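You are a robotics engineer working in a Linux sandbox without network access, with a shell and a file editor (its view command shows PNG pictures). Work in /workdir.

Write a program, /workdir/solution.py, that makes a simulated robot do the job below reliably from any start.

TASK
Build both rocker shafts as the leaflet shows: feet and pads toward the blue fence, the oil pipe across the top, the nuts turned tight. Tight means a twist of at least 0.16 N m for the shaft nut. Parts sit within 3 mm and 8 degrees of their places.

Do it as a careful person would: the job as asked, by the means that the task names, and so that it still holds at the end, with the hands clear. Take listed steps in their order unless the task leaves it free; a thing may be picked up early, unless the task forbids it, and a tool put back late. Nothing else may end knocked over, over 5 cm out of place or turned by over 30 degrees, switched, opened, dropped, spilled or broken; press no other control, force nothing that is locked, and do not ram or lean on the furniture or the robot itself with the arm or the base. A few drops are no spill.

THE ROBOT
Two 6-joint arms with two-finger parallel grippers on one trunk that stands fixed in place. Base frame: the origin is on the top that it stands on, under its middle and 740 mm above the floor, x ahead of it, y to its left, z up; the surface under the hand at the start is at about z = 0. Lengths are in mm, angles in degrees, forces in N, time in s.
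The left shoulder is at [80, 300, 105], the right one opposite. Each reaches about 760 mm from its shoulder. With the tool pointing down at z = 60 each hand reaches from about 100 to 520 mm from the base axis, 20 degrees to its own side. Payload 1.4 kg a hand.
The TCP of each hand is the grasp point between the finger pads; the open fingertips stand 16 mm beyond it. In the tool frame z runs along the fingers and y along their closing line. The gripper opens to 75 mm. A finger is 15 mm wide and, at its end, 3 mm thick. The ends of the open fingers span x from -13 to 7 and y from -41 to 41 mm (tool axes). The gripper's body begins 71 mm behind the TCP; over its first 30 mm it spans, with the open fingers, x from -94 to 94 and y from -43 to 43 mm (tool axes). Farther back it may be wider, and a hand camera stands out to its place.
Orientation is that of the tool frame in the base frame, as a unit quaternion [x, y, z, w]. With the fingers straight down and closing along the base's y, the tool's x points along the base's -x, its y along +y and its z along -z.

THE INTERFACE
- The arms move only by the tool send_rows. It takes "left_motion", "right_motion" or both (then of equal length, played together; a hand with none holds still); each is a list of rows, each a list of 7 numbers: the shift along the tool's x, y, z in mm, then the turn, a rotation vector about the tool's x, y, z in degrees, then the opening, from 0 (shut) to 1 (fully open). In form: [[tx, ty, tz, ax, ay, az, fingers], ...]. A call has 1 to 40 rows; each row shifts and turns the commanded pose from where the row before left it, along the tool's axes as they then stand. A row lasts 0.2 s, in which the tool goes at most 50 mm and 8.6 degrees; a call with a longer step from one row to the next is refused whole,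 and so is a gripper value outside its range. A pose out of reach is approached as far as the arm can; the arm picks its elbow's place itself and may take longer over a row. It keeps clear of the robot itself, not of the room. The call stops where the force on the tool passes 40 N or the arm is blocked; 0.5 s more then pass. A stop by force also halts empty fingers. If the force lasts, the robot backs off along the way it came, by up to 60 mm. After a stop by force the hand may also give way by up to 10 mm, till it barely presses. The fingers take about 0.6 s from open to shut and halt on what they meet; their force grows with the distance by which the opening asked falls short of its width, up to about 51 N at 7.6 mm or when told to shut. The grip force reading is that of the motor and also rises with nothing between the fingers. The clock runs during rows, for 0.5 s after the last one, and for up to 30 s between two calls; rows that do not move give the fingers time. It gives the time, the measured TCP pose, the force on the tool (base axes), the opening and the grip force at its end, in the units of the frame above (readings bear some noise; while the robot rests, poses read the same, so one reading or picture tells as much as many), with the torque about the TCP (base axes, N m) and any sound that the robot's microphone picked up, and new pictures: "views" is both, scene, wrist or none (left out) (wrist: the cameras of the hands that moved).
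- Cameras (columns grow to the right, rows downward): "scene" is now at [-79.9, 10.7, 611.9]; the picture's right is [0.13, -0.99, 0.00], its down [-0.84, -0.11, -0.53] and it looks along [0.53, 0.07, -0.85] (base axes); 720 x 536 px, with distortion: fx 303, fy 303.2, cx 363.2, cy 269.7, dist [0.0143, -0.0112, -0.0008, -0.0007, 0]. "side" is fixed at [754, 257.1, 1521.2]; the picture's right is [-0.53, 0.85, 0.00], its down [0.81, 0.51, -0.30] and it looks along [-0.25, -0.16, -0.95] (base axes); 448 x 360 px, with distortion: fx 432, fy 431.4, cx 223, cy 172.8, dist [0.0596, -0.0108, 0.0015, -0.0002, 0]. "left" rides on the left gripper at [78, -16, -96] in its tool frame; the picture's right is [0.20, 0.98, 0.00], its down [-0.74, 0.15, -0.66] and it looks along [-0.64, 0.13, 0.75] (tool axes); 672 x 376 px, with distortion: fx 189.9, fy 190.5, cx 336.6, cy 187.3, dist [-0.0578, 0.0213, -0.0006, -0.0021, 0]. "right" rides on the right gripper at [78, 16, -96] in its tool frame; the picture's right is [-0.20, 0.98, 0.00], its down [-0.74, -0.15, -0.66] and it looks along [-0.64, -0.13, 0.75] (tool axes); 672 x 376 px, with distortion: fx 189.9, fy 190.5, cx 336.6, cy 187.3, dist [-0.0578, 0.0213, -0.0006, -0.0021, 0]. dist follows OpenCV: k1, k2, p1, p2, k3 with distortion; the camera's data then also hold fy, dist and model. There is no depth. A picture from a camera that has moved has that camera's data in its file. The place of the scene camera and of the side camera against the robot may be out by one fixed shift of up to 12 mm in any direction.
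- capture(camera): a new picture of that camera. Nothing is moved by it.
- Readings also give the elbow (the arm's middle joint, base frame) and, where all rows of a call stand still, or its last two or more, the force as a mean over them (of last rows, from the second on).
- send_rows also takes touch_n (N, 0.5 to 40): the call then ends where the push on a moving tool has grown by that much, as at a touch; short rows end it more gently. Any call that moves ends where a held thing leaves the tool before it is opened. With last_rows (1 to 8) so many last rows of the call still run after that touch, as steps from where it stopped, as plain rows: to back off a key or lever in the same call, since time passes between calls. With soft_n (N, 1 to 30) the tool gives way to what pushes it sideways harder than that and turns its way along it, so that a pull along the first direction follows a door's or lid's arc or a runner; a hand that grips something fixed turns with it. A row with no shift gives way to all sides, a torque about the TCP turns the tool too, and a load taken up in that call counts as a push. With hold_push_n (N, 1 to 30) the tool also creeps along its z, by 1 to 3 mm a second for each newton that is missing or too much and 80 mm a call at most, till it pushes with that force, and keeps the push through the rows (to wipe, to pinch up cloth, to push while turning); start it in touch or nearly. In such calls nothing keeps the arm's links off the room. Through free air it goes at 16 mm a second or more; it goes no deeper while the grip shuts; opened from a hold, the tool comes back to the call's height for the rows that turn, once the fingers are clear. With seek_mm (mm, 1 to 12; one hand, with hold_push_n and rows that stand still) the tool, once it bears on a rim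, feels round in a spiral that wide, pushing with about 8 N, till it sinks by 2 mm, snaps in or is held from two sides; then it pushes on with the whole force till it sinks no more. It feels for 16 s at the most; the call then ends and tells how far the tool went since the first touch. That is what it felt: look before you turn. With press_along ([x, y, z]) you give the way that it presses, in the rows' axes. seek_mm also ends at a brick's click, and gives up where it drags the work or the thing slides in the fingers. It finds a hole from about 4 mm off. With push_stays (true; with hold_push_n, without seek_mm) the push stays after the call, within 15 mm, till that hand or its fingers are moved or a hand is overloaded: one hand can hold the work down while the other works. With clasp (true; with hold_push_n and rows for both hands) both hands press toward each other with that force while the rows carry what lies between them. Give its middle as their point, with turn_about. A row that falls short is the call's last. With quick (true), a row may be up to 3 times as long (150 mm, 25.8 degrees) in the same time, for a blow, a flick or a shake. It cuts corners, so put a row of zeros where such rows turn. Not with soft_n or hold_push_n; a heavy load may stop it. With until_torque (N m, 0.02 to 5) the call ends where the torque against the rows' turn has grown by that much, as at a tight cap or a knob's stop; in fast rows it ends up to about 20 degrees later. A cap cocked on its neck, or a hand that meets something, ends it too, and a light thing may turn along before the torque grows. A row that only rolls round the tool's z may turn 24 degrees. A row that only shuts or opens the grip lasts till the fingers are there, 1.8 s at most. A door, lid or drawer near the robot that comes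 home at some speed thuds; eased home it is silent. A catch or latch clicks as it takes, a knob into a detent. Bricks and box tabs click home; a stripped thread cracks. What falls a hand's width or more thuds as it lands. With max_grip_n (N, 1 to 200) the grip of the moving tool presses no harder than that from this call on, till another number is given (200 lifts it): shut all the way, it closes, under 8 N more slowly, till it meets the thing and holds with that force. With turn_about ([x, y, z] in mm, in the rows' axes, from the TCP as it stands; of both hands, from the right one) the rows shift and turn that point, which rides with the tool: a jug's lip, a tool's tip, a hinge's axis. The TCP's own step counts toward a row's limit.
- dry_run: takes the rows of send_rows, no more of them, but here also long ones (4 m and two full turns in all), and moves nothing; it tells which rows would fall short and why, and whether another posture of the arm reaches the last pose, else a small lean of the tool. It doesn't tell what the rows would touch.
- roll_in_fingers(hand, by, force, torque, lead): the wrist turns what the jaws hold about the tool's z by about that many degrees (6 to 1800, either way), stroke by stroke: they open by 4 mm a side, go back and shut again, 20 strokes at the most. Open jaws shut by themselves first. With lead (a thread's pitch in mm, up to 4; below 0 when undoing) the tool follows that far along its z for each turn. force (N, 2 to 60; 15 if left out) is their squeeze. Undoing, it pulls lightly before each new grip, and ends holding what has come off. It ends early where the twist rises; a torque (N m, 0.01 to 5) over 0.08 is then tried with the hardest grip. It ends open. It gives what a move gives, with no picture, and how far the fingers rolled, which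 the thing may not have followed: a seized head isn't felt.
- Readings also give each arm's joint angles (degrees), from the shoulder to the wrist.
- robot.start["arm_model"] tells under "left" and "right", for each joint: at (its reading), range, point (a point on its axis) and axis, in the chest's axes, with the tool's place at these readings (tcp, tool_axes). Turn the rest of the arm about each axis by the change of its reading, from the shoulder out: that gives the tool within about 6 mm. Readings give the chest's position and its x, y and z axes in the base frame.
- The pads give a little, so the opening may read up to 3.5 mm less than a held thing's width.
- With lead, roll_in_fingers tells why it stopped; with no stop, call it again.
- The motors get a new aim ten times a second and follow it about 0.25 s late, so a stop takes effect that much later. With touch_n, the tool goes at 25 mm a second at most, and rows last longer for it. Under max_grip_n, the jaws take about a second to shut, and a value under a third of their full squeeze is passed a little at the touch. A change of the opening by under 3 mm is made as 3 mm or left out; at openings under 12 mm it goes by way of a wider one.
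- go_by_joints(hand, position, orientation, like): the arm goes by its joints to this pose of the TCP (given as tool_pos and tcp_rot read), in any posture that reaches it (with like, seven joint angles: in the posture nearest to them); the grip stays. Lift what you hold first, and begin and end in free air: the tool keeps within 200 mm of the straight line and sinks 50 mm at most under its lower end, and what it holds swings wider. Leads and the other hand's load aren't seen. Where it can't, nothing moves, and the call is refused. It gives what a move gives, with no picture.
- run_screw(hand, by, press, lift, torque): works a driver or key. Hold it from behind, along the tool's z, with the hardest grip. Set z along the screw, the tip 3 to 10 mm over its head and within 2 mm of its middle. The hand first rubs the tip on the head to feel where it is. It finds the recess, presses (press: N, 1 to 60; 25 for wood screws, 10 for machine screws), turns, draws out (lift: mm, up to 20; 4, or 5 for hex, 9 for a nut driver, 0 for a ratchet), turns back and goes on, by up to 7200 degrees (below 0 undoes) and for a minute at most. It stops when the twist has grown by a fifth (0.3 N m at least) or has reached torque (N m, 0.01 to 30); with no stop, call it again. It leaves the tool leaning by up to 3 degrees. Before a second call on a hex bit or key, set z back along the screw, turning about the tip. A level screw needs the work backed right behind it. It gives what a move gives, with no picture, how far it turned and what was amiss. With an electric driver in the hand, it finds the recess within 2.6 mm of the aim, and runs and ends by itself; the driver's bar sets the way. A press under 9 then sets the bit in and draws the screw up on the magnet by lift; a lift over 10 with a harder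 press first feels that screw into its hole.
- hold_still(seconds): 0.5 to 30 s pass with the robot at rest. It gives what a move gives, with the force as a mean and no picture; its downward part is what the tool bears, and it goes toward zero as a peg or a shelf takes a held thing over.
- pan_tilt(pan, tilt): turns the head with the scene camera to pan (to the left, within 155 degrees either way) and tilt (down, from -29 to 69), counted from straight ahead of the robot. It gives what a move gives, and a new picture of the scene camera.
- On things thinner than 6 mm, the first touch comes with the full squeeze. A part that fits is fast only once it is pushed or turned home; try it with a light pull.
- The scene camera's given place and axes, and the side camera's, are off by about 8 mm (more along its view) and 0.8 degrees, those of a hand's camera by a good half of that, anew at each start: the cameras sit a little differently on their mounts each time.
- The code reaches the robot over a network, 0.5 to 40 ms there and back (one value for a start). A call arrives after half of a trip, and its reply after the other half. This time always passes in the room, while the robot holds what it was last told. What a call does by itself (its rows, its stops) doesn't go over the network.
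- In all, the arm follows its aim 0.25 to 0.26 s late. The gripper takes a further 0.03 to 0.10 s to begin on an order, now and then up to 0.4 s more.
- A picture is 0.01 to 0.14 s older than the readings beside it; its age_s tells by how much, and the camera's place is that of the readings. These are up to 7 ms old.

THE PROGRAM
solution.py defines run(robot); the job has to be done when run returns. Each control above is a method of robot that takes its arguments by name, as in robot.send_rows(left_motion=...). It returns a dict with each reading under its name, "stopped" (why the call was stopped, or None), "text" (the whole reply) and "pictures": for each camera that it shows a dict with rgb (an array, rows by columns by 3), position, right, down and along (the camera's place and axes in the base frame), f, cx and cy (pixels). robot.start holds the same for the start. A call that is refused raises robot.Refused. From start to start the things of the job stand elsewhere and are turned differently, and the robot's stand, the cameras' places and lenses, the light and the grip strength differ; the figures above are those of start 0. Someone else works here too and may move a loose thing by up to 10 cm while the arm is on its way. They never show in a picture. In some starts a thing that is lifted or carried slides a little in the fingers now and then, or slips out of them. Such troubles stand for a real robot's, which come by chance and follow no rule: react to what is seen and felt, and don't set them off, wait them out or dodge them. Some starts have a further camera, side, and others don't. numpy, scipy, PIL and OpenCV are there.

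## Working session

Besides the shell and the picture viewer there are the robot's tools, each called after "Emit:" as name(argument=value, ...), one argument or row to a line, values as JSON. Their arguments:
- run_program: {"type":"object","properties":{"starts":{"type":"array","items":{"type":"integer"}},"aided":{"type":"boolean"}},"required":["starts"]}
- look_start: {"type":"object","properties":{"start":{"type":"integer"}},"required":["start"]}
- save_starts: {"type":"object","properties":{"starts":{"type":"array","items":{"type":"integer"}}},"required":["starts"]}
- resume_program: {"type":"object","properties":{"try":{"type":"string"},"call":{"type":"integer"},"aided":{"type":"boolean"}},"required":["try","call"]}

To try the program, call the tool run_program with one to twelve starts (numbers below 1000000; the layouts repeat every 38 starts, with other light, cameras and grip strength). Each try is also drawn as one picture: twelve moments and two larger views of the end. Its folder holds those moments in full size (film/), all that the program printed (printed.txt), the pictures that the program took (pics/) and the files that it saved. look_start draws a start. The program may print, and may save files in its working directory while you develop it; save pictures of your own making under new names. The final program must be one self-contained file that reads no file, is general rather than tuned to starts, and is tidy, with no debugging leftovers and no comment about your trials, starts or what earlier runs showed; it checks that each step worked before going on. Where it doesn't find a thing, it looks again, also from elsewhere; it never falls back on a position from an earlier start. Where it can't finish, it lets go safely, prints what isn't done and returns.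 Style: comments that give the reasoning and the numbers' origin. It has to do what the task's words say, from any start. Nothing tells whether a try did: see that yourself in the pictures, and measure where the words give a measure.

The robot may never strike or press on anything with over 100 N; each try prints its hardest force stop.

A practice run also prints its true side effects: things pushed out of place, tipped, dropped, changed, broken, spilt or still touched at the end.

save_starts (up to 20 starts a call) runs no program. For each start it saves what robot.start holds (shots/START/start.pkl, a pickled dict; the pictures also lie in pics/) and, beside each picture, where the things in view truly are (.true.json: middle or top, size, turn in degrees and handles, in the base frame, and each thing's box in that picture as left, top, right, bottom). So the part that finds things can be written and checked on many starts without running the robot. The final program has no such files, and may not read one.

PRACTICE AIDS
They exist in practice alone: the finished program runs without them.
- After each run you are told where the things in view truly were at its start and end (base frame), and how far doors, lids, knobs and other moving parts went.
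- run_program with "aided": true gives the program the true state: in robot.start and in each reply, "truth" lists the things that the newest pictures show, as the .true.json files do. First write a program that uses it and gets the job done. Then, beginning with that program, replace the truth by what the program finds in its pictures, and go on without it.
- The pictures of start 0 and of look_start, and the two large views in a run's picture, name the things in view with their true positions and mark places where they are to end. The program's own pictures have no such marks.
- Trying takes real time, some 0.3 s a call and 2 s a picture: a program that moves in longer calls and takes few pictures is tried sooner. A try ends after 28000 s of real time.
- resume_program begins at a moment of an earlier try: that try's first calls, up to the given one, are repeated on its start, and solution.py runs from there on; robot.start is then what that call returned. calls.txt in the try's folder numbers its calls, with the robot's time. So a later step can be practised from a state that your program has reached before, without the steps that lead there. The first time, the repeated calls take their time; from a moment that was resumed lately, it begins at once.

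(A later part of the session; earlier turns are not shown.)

```bash
cd /workdir; cat src/g_plan.py src/i_moves.py
```

```text
# ----------------------------------------------------------------------------
# Choosing holds. A part stays level, so one hold has to do both where it lies and where it goes.
# ----------------------------------------------------------------------------
HOVER = 45.0        # the hand looks at a part from this far over its hold
OVER_STUD = STUD_TOP + 14
SPARE = 20.0        # the fingers open this much wider than the part to take it
LET_GO = 7.0        # and this much to let it go next to the fence
NUT_SPARE = 12.0    # and this much to swing round a nut's corners
DRAG = 60.0         # how far a part is dragged at a time
PASSING_GAP = 42.0  # the opening with which they pass either side of a hub


def above(tools, height):
    """These poses, raised in the plane between the fingers, so that they pass the part."""
    way = (0, 0, 1) - tools[..., 2, 1:2] * tools[..., :3, 1]
    return shifted(tools, height * way / way[..., 2:])


def hover(tools, height=HOVER):
    """Over these poses, and a little toward the hand, so that a far reach grows no farther."""
    return shifted(above(tools, height), -height / 3 * tools[..., :3, 2] * (1, 1, 0))


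def comfort(chain, room, tools, gap):
    """A mark for each of the tool's poses: -inf where it is out of reach or too near something."""
    q = chain.solve(tools)
    marks = np.minimum(leeway(q), 14) / 2
    good = marks > 1
    marks[~good] = -np.inf
    if good.any():
        bulk = room.bulk(chain, q[good])
        tips = room.tips(chain, tools[good], finger_balls(gap[good] if np.ndim(gap) else gap), bench=False)
        marks[good] += np.where((bulk > 5) & (tips > 1.5),
                                np.minimum(bulk, 25) / 2.5 + np.minimum(tips, 8), -np.inf)
        marks[good] -= room.dislike(chain, tools[good])
    return marks


def visit_marks(chain, room, tools, gap):
    """How well the hand comes down to these poses."""
    marks = comfort(chain, room, tools, gap)
    good = np.isfinite(marks)
    marks[good] = np.minimum(marks[good], comfort(chain, room, hover(tools[good]), gap[good] if np.ndim(gap) else gap))
    return marks


def bench_marks(chain, room, kind, frames, wanted=None):
    """marks[frame, turn, hold]: how well the hand takes the part there, or sets it down."""
    frames = frames[:, None] @ flat(0, 0, 0, kind.turns)
    marks = np.full(frames.shape[:2] + (len(kind.holds),), -np.inf)
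    for k in np.flatnonzero(np.isfinite(wanted)) if wanted is not None else range(len(kind.holds)):
        hold = kind.holds[k]
        low = visit_marks(chain, room, hold.at(frames.reshape(-1, 4, 4)), hold.width + SPARE)
        marks[..., k] = low.reshape(frames.shape[:2]) - hold.awkward
    return marks


def shaft_marks(chain, room, kind, seat):
    """marks[turn, hold] for putting a part on its seat, and how far over it the hand must let go.

    The fence and the shaft's top keep the gripper from the lower seats; the part slides the rest.
    """
    heights = np.r_[np.arange(OVER_STUD - seat[2, 3], 0, -4.0), 0]
    marks = np.full((len(kind.turns), len(kind.holds)), -np.inf)
    drops = np.zeros(marks.shape)
    for (i, yaw), (k, hold) in product(enumerate(kind.turns), enumerate(kind.holds)):
        tools = seat @ flat(0, 0, heights, yaw) @ hold.tool
        reach = leeway(chain.solve(tools)).min() if hold.pitch >= 20 else 0
        if reach < 3:
            continue
        clear = np.isfinite(comfort(chain, room, tools, hold.width + LET_GO))
        last = np.argmin(np.r_[clear, False]) - 1
        # The part must be well on the shaft by then; the pipe and the nuts go all the way.
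        if last >= 0 and heights[last] <= max(0, SHOULDER_Z - 25 - seat[2, 3]):
            drops[i, k] = heights[last]
            # A steep hand sees the part and the stud from above, not edge on.
            marks[i, k] = (min(reach, 12) - 0.25 * heights[last] - 0.3 * hold.pitch
                           - room.dislike(chain, tools[0]))
    return marks, drops


def stand_off(tools):
    """These poses, drawn back level from the shaft."""
    return shifted(tools, -35 * turn(2, heading_of(tools))[..., 0])


def squaring(seat):
    """Ways to push a rocker true: the poses in which both fingertips touch its front, either side of
    the hub, those to start from, and the opening."""
    back = np.c_[FINGER_BACK, 0 * FINGER_Z, FINGER_Z]
    tools = []
    for rot in attitude(90, np.arange(25, 60, 5.0)):
        # The tips reach 9 mm down the rocker's side, which stands 8.7 mm before the shaft.
        edge = back @ rot.T
        reach = np.interp(edge[0, 2] + np.array([0, 9]), edge[:, 2], edge[:, 1]).max()
        tools.append(seat @ pose(rot, (0, -8.7 - reach, 5 - edge[0, 2])))
    return np.array(tools), shifted(np.array(tools), -12 * seat[:3, 1]), PASSING_GAP


def pressing(seat, kind, along):
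    """The same to press a part down, with the fingertips astride the shaft, along mm beyond its axis."""
    heading, pitch = (grid.ravel() for grid in np.meshgrid(np.arange(30, 151, 15.0), np.arange(25, 60, 5.0)))
    rots = attitude(heading, pitch)
    tools = seat @ pose(rots, (0, 0, kind.height) + along * turn(2, heading)[..., 0]
                        - rots @ (FINGER_FACE, 0, FINGER_Z[0]))
    # From as high as it can hang, but not from where the tips could land on the shaft's shoulder.
    rise = np.clip(SHOULDER_Z - 3 - seat[2, 3] - kind.height, 14, 50)
    return tools, shifted(tools, (0, 0, rise)), 2 * SHAFT_RADIUS + 3.4


def best_of(marks):
    """The highest mark and its indices."""
    return (marks.max(), *np.unravel_index(marks.argmax(), marks.shape))


def widest_swing(chain, room, seat):
    """The hold on a nut that can turn it farthest in one stroke: its mark, the hold and the headings."""
    headings = np.arange(-60, 241, 5.0)
    best = (-np.inf, None, None)
    for hold in NUT.holds[1:]:
        marks = np.min([comfort(chain, room, seat @ flat(0, 0, z, headings) @ hold.tool, hold.width + NUT_SPARE)
                        for z in (0, 12, OVER_STUD - seat[2, 3])], 0)
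        for count in (23, 21, 13, 11):      # strokes of 110, 100, 60 or 50 degrees
            spans = np.lib.stride_tricks.sliding_window_view(marks, count).min(1)
            mark = spans.max() + 0.6 * count - 0.2 * hold.pitch
            if mark > best[0]:
                best = (mark, hold, headings[[spans.argmax() + count - 1, spans.argmax()]])
    return best


PADS = np.array([(x, side * 0.01, z, 0) for side in (-1, 1) for x in (3, -3) for z in (14.5, 9)])


class Pinches:
    """Rough holds on a part as it lies, drawn at random. They only have to shift it on the bench, so
    the hand may lean any way and come skewed: the closing fingers turn the part square.

    tools are the tool's poses in the part's frame before the fingers close, held those after it.
    """

    def __init__(self, part, count=40000):
        kind, draw = part.kind, np.random.default_rng(0)
        x, y, z, heading, roll, width = kind.pinches[draw.integers(len(kind.pinches), size=count)].T
        lines = flat(0, 0, 0, draw.choice(kind.turns, count)) @ flat(x, y, z, heading) @ pose(turn(0, roll))
        skews = draw.normal(size=(count, 3)) * (15, 0, 35) * draw.random((count, 1))
        square = lines @ nudge(np.c_[0 * skews, skews]) @ inv(lines)
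        tools = part.frame @ square @ lines @ pose(at=(0, 0, 0), rot=turn(1, draw.uniform(0, 360, count)) @ turn(
            2, draw.choice((0, 180), count))) @ pose(at=(0, 0, -10))
        down = tools[:, 2, 2] < -0.5
        tools, square, skews, width, off = tools[down], square[down], skews[down], width[down], np.hypot(x, y)[down]
        gaps = np.minimum(width + draw.choice((12, 20, 36), len(width)), FULL_GAP)
        ground = max(0, lowest(part.frame, kind.balls)) + draw.uniform(0.5, 3, len(width))
        tools = inv(part.frame) @ above(tools, np.maximum(0, ground - finger_height(tools, gaps))[:, None])
        # How deep the pads of the shallower finger would be in the part, 4 mm on from the touch.
        bite = -kind.gaps(carried(tools, finger_balls(width - 8, PADS))).reshape(-1, 2, 4).min(2).max(1)
        k = np.flatnonzero(bite > 1.4)[:5000]
        clear = np.min([kind.gaps(carried(tools[k], finger_balls(gaps[k], balls))).min(1)
                        for balls in np.array_split(FINGERS, 8)], 0)
        marks = (np.minimum(clear - 6, 0) + 2 * np.minimum(bite[k] - 3.5, 0) - np.abs(skews[k]) @ (0.15, 0, 0.12)
                 - off[k] / 20)
        k, self.marks = k[clear > 2], marks[clear > 2]
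        self.tools, self.held, self.gaps = tools[k], inv(square[k]) @ tools[k], gaps[k]


def finger_height(tools, gaps):
    return lowest(tools, FINGERS) - gaps / 2 * np.abs(tools[:, 2, 1])


def best_shift(chain, room, part, pinches, spots, onward):
    """The best way to bring a part to one of the spots, whose marks are onward: its mark, the pinch's
    number and the part's pose as it is let go.

    A part that has tipped over is put down as nearly upright as the hand can, and falls the rest.
    """
    draw = np.random.default_rng(0)
    taken = pinches.marks + visit_marks(chain, room, part.frame @ pinches.tools, pinches.gaps)
    if not np.isfinite(taken).any() or not len(spots):
        return -np.inf, None, None
    k = draw.choice(np.flatnonzero(np.isfinite(taken)), 30000)
    tilts = draw.uniform(0, lean_of(part.frame), len(k))
    axes = turn(2, draw.uniform(0, 360, len(k)))[..., 0]
    rests = nudge(np.c_[0 * axes, axes * tilts[:, None]])
    rests[:, 2, 3] -= lowest(rests, part.kind.balls)
    drops = np.maximum(0, 0.5 - finger_height(rests @ pinches.held[k], pinches.gaps[k]))
    rests[:, 2, 3] += drops
    tools, costs = rests @ pinches.held[k], 0.3 * tilts + 0.5 * drops
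    fit = (lowest(tools, body_balls(chain.hand)) > 7) & (tools[:, 2, 2] < -0.25) & (np.abs(tools[:, 2, 1]) < 0.85)
    n = draw.choice(np.argsort(np.where(fit, costs - taken[k], np.inf))[:np.clip(fit.sum(), 1, 1000)], 8000)
    j = draw.integers(len(spots), size=len(n))
    goals = spots[j] @ flat(0, 0, 0, draw.choice(part.kind.turns, len(n))) @ rests[n]
    stages = np.array([taken[k[n]], visit_marks(chain, room, goals @ pinches.held[k[n]], pinches.gaps[k[n]]),
                       onward[j]])
    mark, best = best_of(stages.min(0) + 0.1 * stages.sum(0) - costs[n])
    return mark, k[n[best]], goals[best]


def ease(room, points):
    """A mark for places on the bench: with room round them, and neither near an arm nor far from both."""
    gaps = room.gaps(np.c_[points[:, :2], 0 * points[:, :2]], bench=False)
    reach = np.min([norm(points - base, axis=1) for base in BASE.values()], 0)
    return np.minimum(gaps, 100) / 20 - np.abs(reach - 330) / 30


def best_drag(chain, room, part, count=20000):
    """The best way to drag a part that can't be gripped where it lies, with the shut fingertips on its
    top: its mark, the tool's pose in the part's frame, and the way that it goes."""
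    kind, draw = part.kind, np.random.default_rng(0)
    balls, ways = carried(part.frame, kind.balls), DRAG * turn(2, np.arange(0, 360, 15.0))[..., 0]
    swept = room.gaps(carried(pose(at=np.linspace(0, 1, 6)[:, None, None] * ways), balls), bench=False).min(2)
    way = ways[np.argmax(ease(room, balls[:, :3].mean(0) + ways) + np.minimum(swept.min(0), 4))]
    # Rolled on its side, with the camera out of the way, the hand can lie flatter and reaches farther.
    rots = attitude(draw.uniform(0, 360, count), draw.uniform(0, 65, count)) @ turn(2, draw.uniform(0, 360, count))
    touch = draw.choice(balls[balls[:, 2] > balls[:, 2].mean()], count)
    tips = FINGERS[:4, :3] @ np.swapaxes(rots, 1, 2)
    tools = pose(rots, touch[:, :3] + (0, 0, 1) * (touch[:, 3:] + 3) - tips[np.arange(count), tips[..., 2].argmin(1)])
    marks = visit_marks(chain, room, tools, 0)
    k = np.flatnonzero(np.isfinite(marks))[:2000]
    k = k[kind.gaps(carried(inv(part.frame) @ tools[k], FINGERS)).min(1) > 0]
    if not len(k):
        return -np.inf, None, None
    # Pressed near its edge, a part may tip or slip out.
    mark, best = best_of(np.minimum(marks[k], comfort(chain, room, shifted(tools[k], way), 0))
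                         - norm(touch[k, :2] - balls[:, :2].mean(0), axis=1) / 5)
    return mark, inv(part.frame) @ tools[k[best]], way


# ----------------------------------------------------------------------------
# What a hand does with a part.
# ----------------------------------------------------------------------------
TIGHT = 0.16        # N m, as asked; twice that is applied, since the reading is a rough one
THREAD_PITCH = 1.75     # an M12 thread: the nut is 19 mm across its flats
NUT_HOME = 5.0      # a nut that stops higher than this over the pipe is merely stuck

# The bores have only half a millimetre of play, less than the arm can aim. So a part comes down
# tilted and a little off, is swept across till its low rim catches the shaft, which centres it,
# and is then righted. Columns: height over the shaft's rim, shift toward the hand, tilt (near
# side low), shift to the left, roll (left side low), swing about the shaft.
ROUND_ENTRY = [(3, 2.5, 7, 0, 0, 0), (-5, 2.5, 7, 0, 0, 0), (-7, -4, 7, 0, 0, 0), (-14, -2, 0, 0, 0, 0),
               (-20, 0, 0, 0, 0, 0)]
ENTRIES = {
    # The foot passes the fence by under a millimetre, so this sweep runs along the fence.
    PEDESTAL: [(6, 3, -1, 0, 0, 0), (-4, 3, -1, 0, 0, 0), (-6, 0, -1, 2, 4, 0), (-7, -2, 0, 2, 5, 0),
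               (-8, -2, 0, -4, 5, 0), (-14, -1, 0, -2, 0, 0), (-20, 0, 0, 0, 0, 0)],
    # The near eye goes on first, then the far one is swung across its stud.
    PIPE: [(3, 2, 4, 0, 0, 0), (-4, 2, 4, 0, 0, 0), (-5, -3, 4, 0, 0, 0), (-8, -1, 3, 0, 3, 1.2),
           (-11, 0, 0.5, 0, 3, 1.2), (-12, 0, 0, 0, 3, -1.2), (-15, 0, 0, 0, 0, -0.5), (-19, 0, 0, 0, 0, 0)],
    NUT: [(3, 2, 8, 0, 0, 0), (-4, 2, 8, 0, 0, 0), (-5, -3, 8, 0, 0, 0), (-8, -1.5, 0, 0, 0, 0),
          (-10, 0, 0, 0, 0, 0)]}


class Hand(Arm):
    """An arm with its load: kind is the part that it holds, hold the tool's pose in that part's frame."""

    def __init__(self, robot, hand):
        super().__init__(robot, hand)
        self.kind, self.hold, self.width = None, None, 0.0
        self.source = None      # where the load lay

    @property
    def part(self):
        return self.tool @ inv(self.hold)

    def load_balls(self):
        return None if self.kind is None else carried(inv(self.hold), self.kind.balls)

    def grips(self):
        """The pads give a little, so the opening reads up to 3.5 mm under the part's width."""
        return self.width - 5 < self.gap < self.width + 3.5

    def see_load(self, view, spread, blockers=()):
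        """Correct the hold by a picture. The pads leave the part free along and about the heading's
        level and upright axes only, and a loose fit would lock on the wrong rim; hence the spreads."""
        middle = flat(0, 0, self.kind.middle, heading_of(self.hold))

        def fit_from(sunk, tilt, spread):
            camera = inv(self.hold @ self.mount) @ middle @ nudge((0, 0, -sunk, 0, tilt, 0))
            return Fit(view, self.kind.shape, lambda x: camera @ nudge(x) @ inv(middle),
                       np.multiply(spread, [1, 0.3, 1.5, 0.3, 1.5, 2]), blockers)

        fit = fit_from(0, 0, spread).search(((1.5, 1000, 0.8),)).refine(CLOSE_WIDTHS)
        # It may have slid in the fingers; that has to be plain to be believed.
        loose = max((fit_from(sunk, tilt, 1.5).refine(CLOSE_WIDTHS[:3]) for sunk in (-2.5, 0, 2.5, 5, 8)
                     for tilt in (-20, -10, 0, 10, 20)), key=Fit.evidence).refine(CLOSE_WIDTHS[2:])
        note("  load", fit.x, fit.support, fit.evidence(), "slid", six(inv(fit.frame_of(fit.x) @ middle) @ loose.frame_of(loose.x) @ middle), loose.support, loose.evidence(), fit=fit)
        if loose.evidence() > 1.2 * fit.evidence() + 1.5:
            fit = loose
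        if fit.support < 0.45:
            raise Trouble("the %s doesn't sit in the fingers as it should" % self.kind.name)
        self.hold = inv(self.mount @ fit.frame_of(fit.x))

    def reach_for(self, part, tool_at, gap, room):
        """Bring the open fingers round a loose part, to tool_at(its pose); gives that pose. The part
        is looked at twice on the way, as it may have been moved."""
        kind, frame = part.kind, part.frame
        upright = lean_of(frame) < 1
        self.travel(self.chain.solve(hover(tool_at(frame))), room)
        self.grip(gap)
        for near in (False, True):
            view = self.look()
            spread, turned = (1.5, 2) if near else (6, 12 if kind is NUT else 6)
            fit = self.sight(view, kind.shape, frame, (spread, spread, turned if kind.period or not upright else 1e-3),
                             search=CLOSE_SEARCH if near else ((3, 3000, 1.2), (1.5, 1500, 0.4)))
            # From near by, the top is seen too flat to tell its colour.
            doubt = upright and not near and colour_doubt(
                Part(kind, view.frame @ fit.frame_of(fit.x), part.trust), view, against_bench(view))
            note("  see", kind.name, fit.x, fit.support, "colour", doubt, fit=fit)
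            if fit.support < (FOUND if upright else 0.4) or doubt > 0.35:
                raise Trouble("the %s isn't where it was" % kind.name)
            frame = self.learn(fit)
            target = tool_at(frame)
            if not near:
                self.glide(hover(target, 24), hover(target, 2))
            if self.tool[2, 3] > target[2, 3] + (7 if near else 16):
                raise Trouble("the fingers met something beside the %s" % kind.name)
            self.settle(target, 1.5 if self.tool[2, 3] > target[2, 3] - 1 else 1.0)
        note("  grasp off", six(inv(target) @ self.tool))
        return frame

    def pick_up(self, kind, hold, width=None):
        """Shut the fingers and lift; with no width, any that they meet will do."""
        self.grip(0)
        note("  gap", self.gap)
        self.hold, self.width = hold, width or max(self.gap + 1, 8)
        if not self.grips():
            raise Trouble("the fingers missed the %s" % kind.name)
        self.kind, self.source = kind, self.part
        self.glide(shifted(self.tool, (0, 0, 12)), hover(self.tool))

    def take(self, part, turn_by, hold, room):
        frame = self.reach_for(Part(part.kind, part.frame @ flat(0, 0, 0, turn_by), part.trust), hold.at,
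                               min(FULL_GAP, hold.width + SPARE), room)
        # The closing fingers push the part to the middle between them.
        grasp = inv(frame) @ self.tool
        self.pick_up(part.kind, grasp @ pose(at=(0, (inv(grasp) @ hold.middle)[1], 0)), hold.width)
        self.see_load(self.look(), 1.5)

    def shift(self, part, pinches, k, goal, room):
        """Move a part on the bench by a rough hold; gives the pose in which it should lie then."""
        self.reach_for(part, lambda frame: frame @ pinches.tools[k], pinches.gaps[k], room)
        self.pick_up(part.kind, pinches.held[k])
        return self.set_down(goal, room, pinches.gaps[k] - self.width)

    def drag(self, part, tool, way, room):
        """Drag a part over the bench with the shut fingertips; gives the pose in which it should lie then."""
        frame = self.reach_for(part, lambda frame: frame @ tool, 0, room)
        # The arm is soft: aiming 20 mm too low makes a push of a few newtons.
        pressed = shifted(self.tool, (0, 0, -20))
        self.glide(pressed, shifted(pressed, way), stride=5)
        note("  dragged", self.tool[:3, 3] - pressed[:3, 3], self.force)
        self.rest_command()
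        self.glide(hover(self.tool))
        return shifted(frame, 0.8 * way)

    def let_go(self, spare):
        """The arm is eased first: opened under load, it would spring on against the work."""
        self.rest_command()
        self.kind = None
        self.grip(min(FULL_GAP, self.width + spare))

    def set_down(self, frame, room, spare=SPARE):
        """Put the load down; gives its pose as it is let go."""
        target = frame @ self.hold
        self.travel(self.chain.solve(hover(target)), room, self.load_balls())
        self.glide(hover(target, 24), shifted(target, (0, 0, 7)))
        if frame is self.source:    # that may be on the rack, whose ridges are only 10 mm wide
            self.settle(shifted(target, (0, 0, 5)), 1.0)
        self.glide(shifted(target, (0, 0, -3)), stride=5)
        lies = self.part
        note("  set down", six(inv(frame) @ lies))
        if lies[2, 3] > frame[2, 3] + 12 and frame is not self.source:
            raise Trouble("something is in the way on the bench")
        self.let_go(spare)
        self.glide(hover(self.tool), stride=12)
        return lies

    def aim(self, work):
        """One picture gives the load's place in the hand and the hand's place at the fixture."""
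        view = self.look()
        self.see_load(view, 1, work.blockers(self.part))
        work.sight(self, view)

    def thread(self, work, seat, drop, room):
        """Put the load on its shaft or stud, lower it to drop over its seat and let it go."""
        kind = self.kind
        on_stud = kind in (PIPE, NUT)
        rim = STUD_TOP if on_stud else SHOULDER_Z
        heading = heading_of(inv(work.fixture) @ seat @ self.hold)
        x = (inv(work.fixture) @ seat)[0, 3]
        if kind is PIPE:
            heading = 180 * round(heading / 180)
            x = SHAFT_X[heading != 0]
        axis = work.fixture @ flat(x, 0, 0, 90 if kind is PEDESTAL else heading)
        level = shifted(seat, (0, 0, -seat[2, 3]))

        def at(z, back=0, tilt=0, side=0, roll=0, swing=0):
            return (axis @ pose(turn(2, swing) @ turn(1, -tilt) @ turn(0, -roll), (-back, side, z))
                    @ inv(axis) @ level @ self.hold)

        def height():
            return self.part[2, 3]

        self.travel(self.chain.solve(at(OVER_STUD, 0, 3)), room, self.load_balls())
        self.aim(work)
        self.settle(at(STUD_TOP + 8, 0, 3), 1.5)
        ready = (STUD_TOP + 5, 1.5, 3) if on_stud else (SHOULDER_Z + 12, 1.5, 2)
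        if not on_stud:
            self.glide(at(STUD_TOP - 6, 0, 2), at(*ready), stride=6)
            if height() > STUD_TOP - 6:
                raise Trouble("the %s didn't go over the stud" % kind.name)
        entry = np.array(ENTRIES.get(kind, ROUND_ENTRY), float) + (rim, 0, 0, 0, 0, 0)
        # Should it miss, the next tries go a little to either side.
        for back, side in ((0, 0), (0, 0), (0, 1.5), (0, -1.5), (1.5, 0), (-1.5, 0)):
            self.aim(work)
            self.settle(at(*ready, side), 1.0)
            self.glide(*[at(*step) for step in entry + (0, back, 0, side, 0, 0)], stride=4)
            note("  entry", six(inv(level) @ self.part), self.force)
            if height() < rim - (4 if kind is NUT else 9):
                break
            self.glide(at(rim + 4), at(*ready), stride=6)
        else:
            raise Trouble("the %s doesn't go on" % kind.name)
        last = seat[2, 3] + drop
        if kind is not NUT:
            for z in np.linspace(height(), last, int(max(0, height() - last) / 30) + 2)[1:]:
                self.glide(at(z))
                note("  down", z, six(inv(level) @ self.part), self.force)
                if height() > z + 8:
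                    break       # the hand holds it against the shaft; let go, it slides freely
        self.let_go(LET_GO)
        self.glide(above(at(last), OVER_STUD - last), stride=14)

    def push(self, work, tool, start, gap, airspace):
        """Push a part on its shaft with the fingertips, from the pose start to a little beyond tool."""
        way = tool[:3, 3] - start[:3, 3]
        self.grip(PASSING_GAP)
        self.travel(self.chain.solve(stand_off(start)), airspace)
        work.sight(self, self.look())
        self.glide(start)
        self.settle(start, 1.2)
        self.grip(gap)
        self.glide(shifted(tool, 4 * way / norm(way)), stride=4)
        note("  push", 180 - lean_of(tool), six(inv(tool) @ self.tool), self.force)
        self.glide(start, stand_off(start))

    def see_nut(self, work, frame, spread):
        """The pose of a nut on its stud, from about this one; spread is that of its height."""
        off = work.measure(self, Part(NUT, frame), spread, 0.35)    # the fingers hide much of it
        if off is None:
            raise Trouble("the nut isn't on its stud")
        return frame @ flat(0, 0, *off[2:])

    def tighten(self, work, seat, hold, headings, room):
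        """Run a nut down in strokes and turn it tight. Gives the twist.

        The wrist can't point straight down at this height, so the whole hand swings round the stud.
        """
        start, end = headings
        self.width, friction = hold.width, 0.15

        def at(z, heading):
            return seat @ flat(0, 0, z - seat[2, 3], heading) @ hold.tool

        def heading():
            return wrap(heading_of(inv(seat) @ self.tool) - 90) + 90

        def swing(z, to, **options):
            return self.glide(*[at(z, h) for h in np.linspace(
                heading(), to, int(abs(to - heading()) / 10) + 2)[1:]], **options)

        def close_on(z, to):
            swing(z, to, stride=45)
            self.settle(at(z, to), 2, 2)
            self.grip(0)
            if not self.grips():
                raise Trouble("the fingers missed the nut")

        self.grip(hold.width + NUT_SPARE)
        self.travel(self.chain.solve(at(OVER_STUD, start)), room)
        nut = self.see_nut(work, shifted(seat, (0, 0, 8)), 5)
        self.glide(at(nut[2, 3], start))
        for stroke in range(70):
            # A free nut is turned square by the closing fingers, so any heading will do for it.
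            close_on(nut[2, 3], start)
            met = swing(nut[2, 3] - 1.5, end, stride=45, until_torque=0.22)
            note("  stroke", stroke, heading(), self.torque, met, self.gap)
            friction = friction if met else self.torque[2]
            self.let_go(NUT_SPARE)
            nut = shifted(nut, (0, 0, -THREAD_PITCH * (start - heading()) / 360))
            if met or stroke % 4 == 0:
                nut = self.see_nut(work, nut, 2)
            if not met or nut[2, 3] > seat[2, 3] + NUT_HOME:
                continue
            # That stop lets the arm spring back, which may loosen the nut. So the last bit is done
            # slowly, from a fresh grip on the flats, and the arm is only eased after it.
            close_on(nut[2, 3], start + 10 - (start + 10 - yaw_of(inv(seat) @ nut)) % 60)
            for by in (2, 3.5, 5, 6.5, 8, 10, 12):
                swing(nut[2, 3], max(heading() - by, end - 10), stride=6)
                twist = self.torque[2] - friction
                note("  tight", by, heading(), self.torque, self.gap)
                if twist > 2 * TIGHT:
                    break
            self.let_go(NUT_SPARE)
            if twist > 2 * TIGHT:
                self.glide(at(OVER_STUD, heading()), stride=12)
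                return twist
        raise Trouble("the nut doesn't come home")
```

```bash
cd /workdir; cat src/j_job.py
```

```text
# ----------------------------------------------------------------------------
# The job.
# ----------------------------------------------------------------------------
# The leaflet's steps, each for the IN and the EX shaft.
LAYERS = [(PEDESTAL, PEDESTAL), (WASHER, WASHER), (INLET, EXHAUST), (SLEEVE, SLEEVE),
          (INLET, EXHAUST), (WASHER, WASHER), (PEDESTAL, PEDESTAL), (PIPE,), (NUT, NUT)]
STEPS = [(kind, shaft) for layer in LAYERS for shaft, kind in enumerate(layer)]
ROCKERS = (INLET, EXHAUST)
RAISED = np.array([0.0, -10, 76, 79, 0, 0])     # the hand ahead, 280 mm up: over all but the leaflet
ASKEW = 4.0         # a rocker that is turned by more is set true; 8 degrees are allowed
GOOD = 13.0         # a mark from which a part is taken straight to its shaft; the best is 25
SHIFT_COST = 12.0   # what shifting it first takes off the mark
TRIES = 10
first = itemgetter(0)


class Work:
    """The fixture, and the parts that are on it so far."""

    def __init__(self, fixture):
        self.fixture, self.fitted, self.tops = fixture, [], [SEAT_Z, SEAT_Z]

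    def seat(self, kind, shaft):
        return self.fixture @ flat(0 if kind is PIPE else SHAFT_X[shaft], 0, self.tops[shaft])

    def needs(self, kind):
        return sum(k is kind for k, _ in STEPS[len(self.fitted):])

    def add(self, part, shaft):
        self.fitted.append(part)
        for k in (0, 1) if part.kind is PIPE else (shaft,):
            self.tops[k] += part.kind.height

    def blocks(self):
        return (fixture_blocks(self.fixture) + [b for x in SHAFT_X for b in shaft_blocks(self.fixture, x)]
                + [b for part in self.fitted for b in part.kind.blocks(part.frame)])

    def blockers(self, frame=np.eye(4), without=None):
        """The fitted parts and, last, the fixture, with their poses in this frame."""
        return [(shape, inv(frame) @ at) for shape, at in
                [(part.kind.shape, part.frame) for part in self.fitted if part is not without]
                + [(fixture_shape(), self.fixture)]]

    def sight(self, arm, view, search=((2, 800, 1.0),)):
        """Correct the arm by the fixture's edges in a picture of its camera; tells whether it could."""
        blockers = self.blockers(self.fixture)[:-1]
        if arm.kind is not None:
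            blockers.append((arm.kind.shape, inv(self.fixture) @ arm.part))
        fit = arm.sight(view, fixture_shape(self.tops), self.fixture, blockers=blockers, search=search)
        note("  fixture", fit.x[:6], fit.support, fit.count, fit=fit)
        good = fit.support > FOUND + 0.05 and fit.count > 40
        if good:
            arm.learn(fit)
        return good

    def measure(self, arm, part, spread=1.0, least=FOUND):
        """How far a part is off its seat (x, y, z, yaw), or None if a picture doesn't show it there."""
        view, kind = arm.look(), part.kind
        self.sight(arm, view)
        camera, blockers = inv(view.frame) @ part.frame, self.blockers(part.frame, part)
        fit = Fit(view, kind.shape, lambda x: camera @ flat(*np.moveaxis(x, -1, 0)),
                  [0.6, 0.6, spread, 25 if kind is NUT else 9 if kind in ROCKERS else 1], blockers)
        fit.search(((1.5, 3000, 1.0),)).refine(CLOSE_WIDTHS)
        # The edges of a thin washer are much like those of the part under it; its brass isn't.
        doubt = colour_doubt(Part(kind, part.frame @ flat(*fit.x)), view, against_bench(view),
                             in_sight(inv(camera)[:3, 3], kind.face, blockers))
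        note("  seated", kind.name, part.frame[2, 3], fit.x, fit.support, fit.count, "colour", doubt, fit=fit)
        return fit.x if fit.support > least and (kind is not WASHER or doubt < 0.2) else None


class Job:
    def __init__(self, robot):
        self.robot = robot
        self.arms = {hand: Hand(robot, hand) for hand in SIDE}
        self.work, self.bench, self.busy, self.head_error = None, None, None, np.eye(4)
        self.setbacks = []
        self.lost_at = {}       # for each kind that has given trouble: where the part was last known
        self.last_place = None  # the same for the part in work

    def room(self, without=None):
        """What is there to keep clear of."""
        return Room(self.work.blocks() + [b for part in self.bench.parts if part is not without
                                          for b in part.kind.blocks(part.frame)], self.bench.big, self.setbacks)

    def airspace(self):
        """The room for travelling: loose parts may have been moved, so all the bench is kept clear of."""
        return Room(self.work.blocks() + [post(0, 0, 2000, 28)], self.bench.big)

    def use(self, arm):
        """One arm works at a time, and the other is parked."""
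        if self.busy not in (None, arm):
            self.busy.travel(PARKING[self.busy.hand], self.airspace(), self.busy.load_balls())
        if arm not in (None, self.busy):
            arm.command = None      # a stop of the other arm may have reset it
        self.busy = arm
        return arm

    # Looking round.
    def head_view(self, pan, tilt):
        return self.without_arms(View(self.robot.pan_tilt(pan=pan, tilt=tilt)["pictures"]["scene"]))

    def without_arms(self, view, own=None):
        """The view with the robot masked; own is the arm that carries the camera."""
        view.cover_blocks(TRUNK[1:])
        for arm in self.arms.values():
            if arm is own:
                view.cover_balls(arm.balls()[len(body_balls(arm.hand)):])
            else:
                view.cover_balls(arm.balls() + (0, 0, 0, 8))
                view.cover(place(inv(view.frame) @ arm.tool, finger_balls(arm.gap + 20)[:, :3]))
        return view

    def head_views(self):
        """The whole bench: its sides with the arms raised ahead, its middle with the arms parked."""
        self.use(None)
        for arm in self.arms.values():
            arm.command = None
            arm.go_through([np.r_[arm.q[0], RAISED[1:]], RAISED])
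        sides = [self.head_view(pan, 55) for pan in (60, -60)]
        for arm in self.arms.values():
            arm.command = None
            arm.go_through([np.r_[PARKING[arm.hand][0], RAISED[1:]], PARKING[arm.hand]])
        return [self.head_view(pan, tilt) for pan, tilt in ((0, 55), (30, 50), (-30, 50))] + sides

    def overlook(self, views):
        self.bench.unseen[:] = 1
        for view in views:
            view.frame = view.frame @ self.head_error
            view.cover_blocks(self.work.blocks())
            self.bench.map_things(view)
        for view in views:
            self.bench.take_in(view, 4.0)

    def take_in(self, arm, view):
        view.cover_blocks(self.work.blocks())
        self.bench.take_in(self.without_arms(view, arm), 2.8)

    def prepare(self):
        """Find the fixture, learn where the arms truly are, and find the parts."""
        support = 0.0
        # As they stand at first, the upper arms hide other parts of the bench than later.
        sides = [self.head_view(pan, 55) for pan in (60, -60)]
        for _ in range(2):
            views = self.head_views() + sides
            for view in views:
                if support < 0.6:
                    found = find_fixture(view)
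                    note("find", found[0], found[1][:2, 3] if found[0] else "")
                    if found[0] > support:
                        support, fixture, self.head_error = found
            if support > 0.4:
                break
        else:
            raise Trouble("the fixture isn't in sight")
        self.work, self.bench = Work(fixture), Bench(fixture)
        self.overlook(views)
        for arm in self.arms.values():
            self.persist(self.calibrate, arm)
        self.persist(self.survey)

    def persist(self, task, *arguments):
        """Looking round does no harm, so after any trouble it is simply begun again."""
        for _ in range(3):
            try:
                return task(*arguments)
            except Trouble as trouble:
                print("Trying again, as %s." % trouble)
                note("TROUBLE", trouble)
                self.recover()
        task(*arguments)

    def calibrate(self, arm):
        """Look at the fixture from five postures, each time that in which the arm is least sure."""
        points = place(self.work.fixture, np.array([(x, y, z) for x in (-110, 0, 100)
                                                    for y, z in ((-40, 17), (27, 145), (27, 17), (-12, 90))], float))
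        postures, quality = lookouts(arm, self.airspace(), points, 5, np.ones(12), self.work.blockers(), 45)
        shown = (quality > 0).sum(1)
        postures, good = list(postures[shown >= min(8, np.sort(shown)[-10:].min())]), 0
        note("calibrate", arm.hand, len(postures))
        for _ in range(min(9, len(postures))):
            marks = ([np.trace(arm.chain.doubt(q)[:3, :3]) for q in postures] if good else
                     -norm((postures - np.median(postures, 0)) * JOINT_TRAVEL, axis=1))
            self.use(arm).travel(postures.pop(np.argmax(marks)), self.airspace())
            view = arm.look()
            good += self.work.sight(arm, view, ((3, 1000, 1.2), (1.5, 600, 0.4)) if good else (
                (6, 4000, 1.2), (4, 2000, 0.5), (2.5, 1500, 0.25), (1.5, 1000, 0.1)))
            if good > 2:
                self.take_in(arm, view)
            if good == 5:
                return
        if not good:
            raise Trouble("the %s hand's camera doesn't find the fixture" % arm.hand)

    def turn_camera_on(self, points, sizes, weights, blockers, move=False):
        """Bring a hand camera to where it shows most of these balls, with move to a new point of
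        view; gives that arm."""
        best = (-1.0, None, None)
        for arm in sorted(self.arms.values(), key=lambda arm: arm is not self.busy):
            postures, quality = lookouts(arm, self.airspace(), points, sizes, weights, blockers)
            # Short ways are preferred, and so is the arm that is out already.
            ways = norm((postures - arm.q) * JOINT_TRAVEL, axis=1)
            marks = quality @ weights * (1 if arm is self.busy else 0.7) / (1 + ways / 3000 + 0.15 * (ways > 0))
            eyes = (arm.chain.tool(postures) @ arm.mount)[:, :3, 3]
            marks[norm(eyes - eyes[0], axis=1) < 90] *= not move
            if marks.max() > best[0]:
                best = (marks.max(), arm, postures[marks.argmax()])
            if best[0] > 0.75 * weights.sum():
                break
        _, arm, posture = best
        note("lookout", arm.hand, best[0] / weights.sum(), norm((posture - arm.q) * JOINT_TRAVEL))
        if (posture != arm.q).any():
            self.use(arm).travel(posture, self.airspace())
        if arm.opening < FULL_GAP:
            self.use(arm).grip(FULL_GAP)
        return arm

    def survey(self, kind=None):
        """Look round with the hands till the parts that are still needed, or those of one kind, are
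        known for sure."""
        bench = self.bench
        needed = {k: self.work.needs(k) for k in KINDS}
        cells = BENCH[::4, ::4].reshape(-1, 3) + (0, 0, 10)
        cells = cells[(block_gaps(self.work.blocks() + TRUNK, np.c_[cells, 0 * cells[:, 0]]) > 5)
                      & bench.has_room(cells) & (cells[:, 0] > 20)
                      & (np.min([norm(cells - b, axis=1) for b in BASE.values()], 0) < 800)]
        for _ in range(14):
            seen = Counter(part.kind for part in bench.parts)
            sure = Counter(part.kind for part in bench.parts if part.trust >= 1)
            open_kinds = [k for k in ([kind] if kind else KINDS) if sure[k] != needed[k]]
            doubtful = [part for part in bench.parts if part.trust < 1 or sure[part.kind] > needed[part.kind]]
            note("survey", [(k.name[:3], seen[k], sure[k], needed[k]) for k in open_kinds])
            if not open_kinds:
                break
            discs = np.vstack([np.zeros((0, 3))] + [part.outline() for part in doubtful])
            points = np.vstack([cells, np.c_[discs[:, :2], np.full(len(discs), 15)]])
            # Missing parts are sought near the work first; a doubtful part counts like 60 such cells.
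            near = 1 / (1 + (norm(cells - self.work.fixture[:3, 3], axis=1) / 480) ** 6)
            weights = np.r_[near * (1.5 if any(seen[k] < needed[k] for k in open_kinds) else 0.05),
                            [(60 if part.kind in open_kinds else 10) * min(part.trust, 1) ** 3 / len(part.kind.discs)
                             for part in doubtful for _ in part.kind.discs]]
            weights = weights * bench.look_up(bench.unseen, points)
            arm = self.turn_camera_on(points, np.r_[np.full(len(cells), 20), discs[:, 2] + 10], weights,
                                      self.work.blockers(), True)
            view = arm.look()
            self.work.sight(arm, view)
            self.take_in(arm, view)

    def examine(self, kind, spots):
        """Look closely from two sides for a part that lies in any way at one of these spots."""
        points = np.vstack([np.c_[circle(x, y, 0.7 * kind.radius, 6), np.full(6, z + 12)] for x, y, z in spots])
        views = []
        for move in (False, True):
            arm = self.turn_camera_on(points, 18, np.ones(len(points)), self.work.blockers(), move)
            views.append(self.without_arms(arm.look(), arm))
            self.work.sight(arm, views[-1])
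        # Known parts are masked; but where a kind is one too many, that may be the fallen part.
        known = [part for part in self.bench.parts if part.trust >= LIKELY]
        known = [b for part in known if self.bench.count(part.kind) <= self.work.needs(part.kind)
                 for b in part.kind.blocks(part.frame)]
        evidence, part = find_fallen([view.without(known) for view in views], kind, spots, self.work)
        note("examine", kind.name, spots[0], evidence, *([] if part is None else ["at", part.frame[:3, 3], "lean", lean_of(part.frame), "yaw", yaw_of(part.frame), np.array(part.features) * 10]), parts=(views[1], [] if part is None else [part]))
        for view in views:
            self.bench.take_in(view.without(self.work.blocks()), 2.8)
        # A piece of another part may look like it, but then that one explains more.
        if part is not None and all(fit_twice(views, other.kind, other.frame, ())[0] < evidence + 2
                                    for other in self.bench.parts if other.kind is not kind and other.overlaps(part)):
            self.bench.parts = without_doubles([part] + self.bench.parts)

    def hiding_places(self, kind):
        """Where a fallen part may be: near where it was lost, on the fixture's plate, anywhere."""
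        known = self.work.blocks() + TRUNK + [block(pose(at=base), -45, 45, -110, 110, 9) for base in BASE.values()]
        for reach in (250, 2000):
            for _ in range(5):
                spot = self.bench.stray(known, self.lost_at[kind], reach, kind.radius)
                if spot is not None:
                    known.append(post(*spot[:2], 15 + kind.radius / 2, 9))
                    yield [spot]
            if reach < 2000:
                for side in (-1, 1):
                    yield place(self.work.fixture, np.array([(side * x, -10, PLATE[5]) for x in (20, 65, 110)]))
                self.survey(kind)

    def seek(self, kind):
        """Look for a part that is lacking; tells whether all of its kind are there then."""
        def complete():
            return self.bench.count(kind) >= self.work.needs(kind)

        for spots in () if complete() else self.hiding_places(kind):
            if not complete():
                self.examine(kind, spots)
            if complete():
                break
        return complete()

    # Planning.
    def free_spots(self, kind, without, count):
        """Poses on the bench with room all round for a part of this kind."""
        draw = np.random.default_rng(len(self.work.fitted))
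        spots = np.c_[draw.uniform(120, 520, 2000), draw.uniform(-450, 450, 2000), np.zeros(2000),
                      np.full(2000, (norm(kind.discs[:, :2], axis=1) + kind.discs[:, 2]).max())]
        gaps = self.room(without).gaps(spots, bench=False)
        spots = spots[(gaps > 22) & self.bench.is_bare(spots)][:count]
        return flat(*spots[:, :3].T, draw.uniform(0, 360, len(spots)))

    def plan_fit(self, part, seat, shaft):
        """The best way to take a part straight to its seat; shaft holds each arm's shaft_marks.

        Gives a mark, the arm, the turn that it takes the part by, the hold, the pose on the shaft and
        the drop.
        """
        kind, ways = part.kind, [(-np.inf,)]
        for arm, (fits, drops) in shaft.items() if lean_of(part.frame) < 1 else ():
            marks = bench_marks(arm.chain, self.room(part), kind, part.frame[None], fits.max(0))[0]
            if kind is WASHER and part.frame[2, 3] > 0:
                # The rack runs along the fence; closing aslant would pinch it.
                marks[np.abs(wrap(kind.turns + yaw_of(inv(seat) @ part.frame), 90)) > 18] = -np.inf
            mark, k = best_of(marks.max(0) + fits.max(0) + (arm is self.busy))
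            i = fits[:, k].argmax()
            ways.append((mark, arm, kind.turns[marks[:, k].argmax()], kind.holds[k],
                         seat @ flat(0, 0, 0, kind.turns[i]), drops[i, k]))
        return max(ways, key=first)

    def plan_shift(self, part, shaft):
        """The best way to move a part to where it can be taken well: a mark, the arm, the pinches,
        the number of the one to use, and the goal."""
        kind, room, pinches = part.kind, self.room(part), Pinches(part)
        spots = self.free_spots(kind, part, 150 if len(kind.turns) < 3 else 40)
        onward = np.max([(bench_marks(arm.chain, room, kind, spots, fits.max(0)) + fits.max(0)).max((1, 2))
                         for arm, (fits, _) in shaft.items()], 0)
        best = np.argsort(-onward)[:30]
        # Failing those, it goes to a halfway stop.
        for goals in ((spots[best], onward[best]), (spots, ease(room, spots[:, :3, 3]))):
            mark, k, goal, arm = max([(*best_shift(arm.chain, room, part, pinches, *goals), arm) for arm in shaft],
                                     key=first)
            if np.isfinite(mark):
                break
        return mark - SHIFT_COST, arm, pinches, k, goal

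    def plan_drag(self, part):
        """The same for dragging it: a mark, the arm, the tool's pose on the part, and the way."""
        mark, tool, way, arm = max([(*best_drag(arm.chain, self.room(part), part), arm)
                                    for arm in self.arms.values()], key=first)
        return mark, arm, tool, way

    # Doing.
    def candidates(self, kind):
        """The parts of this kind that can be trusted most."""
        if not 0 < self.bench.count(kind, 1) <= self.work.needs(kind):
            self.survey(kind)
        parts = [part for part in self.bench.parts if part.kind is kind]
        if not parts:
            raise Trouble("no %s is in sight" % kind.name)
        # One that has tipped over may be in the way, so it comes first.
        return ([part for part in parts if lean_of(part.frame) >= 1]
                or [part for part in parts if part.trust >= min(1, max(other.trust for other in parts))])

    def put_on(self, kind, seat):
        """Bring a part to its shaft, by way of a better place on the bench where that is needed."""
        for _ in range(8):
            parts = self.candidates(kind)
            shaft = {arm: shaft_marks(arm.chain, self.room(), kind, seat) for arm in self.arms.values()}
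            ideal = max(fits.max() for fits, _ in shaft.values())
            if not np.isfinite(ideal):
                raise Trouble("the seat of the %s can't be reached" % kind.name)
            shaft = {arm: (fits - ideal, drops) for arm, (fits, drops) in shaft.items()}
            ways = [(*self.plan_fit(part, seat, shaft), part, None) for part in parts]
            note("plan", kind.name, [round(w[0]) if np.isfinite(w[0]) else None for w in ways])
            if max(ways, key=first)[0] < GOOD:
                ways += [(*self.plan_shift(part, shaft), part, Hand.shift) for part in parts]
            if max(ways, key=first)[0] == -np.inf:
                ways += [(*self.plan_drag(part), part, Hand.drag) for part in parts]
            mark, *way, part, move = max(ways, key=first)
            self.bench.parts.remove(part)
            self.last_place = part.frame[:3, 3]
            if not np.isfinite(mark):
                raise Trouble("no %s can be reached" % kind.name)
            if kind in self.lost_at and part.trust < EXAMINED:
                # It may be one that has fallen, and look upright though it lies on its back.
                self.examine(kind, [self.last_place])
                for other in self.bench.parts:
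                    if other.kind is kind and other.overlaps(part):
                        other.trust = EXAMINED
                continue
            if move is None:
                arm, turn_by, hold, goal, drop = way
                note("  chosen", mark, arm.hand, part.frame[:2, 3], "pitch", hold.pitch, "heading", heading_of(hold.tool), "to", goal[:2, 3], yaw_of(goal), "drop", drop)
                self.use(arm).take(part, turn_by, hold, self.airspace())
                self.last_place = seat[:3, 3]
                return arm.thread(self.work, goal, drop, self.airspace())
            arm, *way = way
            note("  shift", mark, arm.hand, part.frame[:2, 3], "lean", lean_of(part.frame), *(["tool", (part.frame @ way[0].tools[way[1]])[2, :3].round(2), "at", way[0].tools[way[1]][:3, 3], "skew", six(way[0].tools[way[1]] @ inv(way[0].held[way[1]]))[3:], "gap", way[0].gaps[way[1]], "to", way[2][:3, 3], "lean", lean_of(way[2])] if move is Hand.shift else ["DRAG", (part.frame @ way[0])[2, :3].round(2), way[0][:3, 3], way[1]]))
            self.last_place = place(move(self.use(arm), part, *way, self.airspace()), kind.centre[None])[0] * (1, 1, 0)
            self.examine(kind, [self.last_place])
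        raise Trouble("the %s can't be got into a good grip" % kind.name)

    def inspect(self, part):
        """How far a part is off its seat, or None if it isn't there from two points of view."""
        kind = part.kind
        if kind is NUT:     # it may be anywhere on its thread
            part = Part(NUT, shifted(part.frame, (0, 0, 8)))
        rims = kind.shape.points[(kind.shape.radii == 0) & (kind.shape.points[:, 2] > kind.height / 2)]
        # A rocker's turn shows in its ends.
        weights = 1 + (kind in ROCKERS) * np.abs(rims[:, 0]) / 10
        for move in (False, True):
            arm = self.turn_camera_on(place(part.frame, rims), 4, weights, self.work.blockers(without=part), move)
            off = self.work.measure(arm, part, 5 if kind is NUT else 1)
            if off is not None and (kind is NUT or abs(off[2]) < 2.5):
                return off
        return None

    def push(self, tools, starts, gap):
        """Push a part on its shaft, in the best of these ways."""
        def marks(arm):
            poses = (starts, stand_off(starts)) + (tools,) * (gap < PASSING_GAP)
            return np.min([comfort(arm.chain, self.room(), at, max(gap, 30)) for at in poses], 0)

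        mark, k, arm = max(((*best_of(marks(arm) + 3 * (arm is self.busy)), arm) for arm in self.arms.values()),
                           key=first)
        if not np.isfinite(mark):
            raise Trouble("the fingers can't get at the shaft")
        self.use(arm).push(self.work, tools[k], starts[k], gap, self.airspace())

    def bring_home(self, part):
        """A part that slides down its shaft may cock and hang there. Gives how far off its seat it ends."""
        off = self.inspect(part)
        for along in (0, -6, 6) if part.kind not in (PIPE, NUT) else ():
            if off is None:
                self.push(*pressing(part.frame, part.kind, along))
                off = self.inspect(part)
        if off is None:
            raise Trouble("the %s isn't on its seat" % part.kind.name)
        return off

    def set_true(self, part, off):
        """A rocker is free on its shaft and may turn as it slides down."""
        for _ in range(3):
            if off is not None and abs(off[3]) > ASKEW:
                self.push(*squaring(part.frame))
                off = self.inspect(part)
        return off

    def tighten(self, seat):
        ways = {arm: widest_swing(arm.chain, self.room(), seat) for arm in self.arms.values()}
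        arm = max(ways, key=lambda arm: ways[arm][0])
        note("  swing", arm.hand, ways[arm][0], ways[arm][1].pitch, ways[arm][2])
        twist = self.use(arm).tighten(self.work, seat, *ways[arm][1:], self.airspace())
        print("A nut is tight, at %.2f N m." % twist)

    def recover(self):
        """Get the hand clear and empty; what it still holds goes back to where it lay."""
        arm = self.busy
        if arm is None:
            return
        if arm.bound_for is not None:
            self.setbacks.append((arm.hand, arm.chain.tool(arm.bound_for)))
        if arm.kind is not None:
            self.last_place = (arm.source if arm.grips() else arm.part)[:3, 3]
        if arm.kind is None or not arm.grips():
            arm.let_go(max(LET_GO, arm.opening - arm.width))
        arm.back_out()
        if arm.kind is not None:
            arm.set_down(arm.source, self.airspace())

    def step(self, kind, shaft):
        """One step of the leaflet. After any trouble the bench is looked at anew."""
        part, on = Part(kind, self.work.seat(kind, shaft)), False
        self.last_place = part.frame[:3, 3] + (100, 0, 0)
        for tries in range(TRIES):
            try:
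                if tries:
                    self.recover()
                    self.lost_at[kind] = self.last_place * (1, 1, 0)
                    self.overlook(self.head_views())
                    # What was let go at the shaft and lies nowhere else, hangs on it.
                    on = norm((self.last_place - part.frame[:3, 3])[:2]) < 20
                    if not on or self.inspect(part) is None:
                        on &= not self.seek(kind)
                if not on:
                    self.put_on(kind, part.frame)
                self.bring_home(part)
                if kind is NUT:
                    self.tighten(part.frame)
                self.work.add(part, shaft)
                return
            except Trouble as trouble:
                print("Trying again, as %s." % trouble)
                note("TROUBLE", trouble)
        raise Trouble("the %s couldn't be fitted" % kind.name)

    def check_rockers(self):
        """Set all the rockers true; gives those that aren't."""
        askew = []
        for part in [part for part in self.work.fitted if part.kind in ROCKERS]:
            try:
                off = self.set_true(part, self.inspect(part))
            except Trouble as trouble:
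                note("TROUBLE", trouble)
                off = None
                self.recover()
            if off is None or abs(off[3]) > 7:
                askew.append(part)
        return askew


def run(robot):
    job = Job(robot)
    try:
        job.prepare()
        for kind, shaft in STEPS:
            if (kind, shaft) == (NUT, 0):
                job.check_rockers()     # while nothing clamps them
            job.step(kind, shaft)
        for part in job.check_rockers():
            print("Not done: an %s couldn't be set true." % part.kind.name)
    except Trouble as trouble:
        left = STEPS[len(job.work.fitted) if job.work else 0:]
        print("Stopped, as %s. Not fitted: %s." % (trouble, ", ".join(kind.name for kind, _ in left)))
    try:
        job.recover()
        job.use(None)
    except Trouble as trouble:
        print("The arm isn't parked, as %s." % trouble)
```

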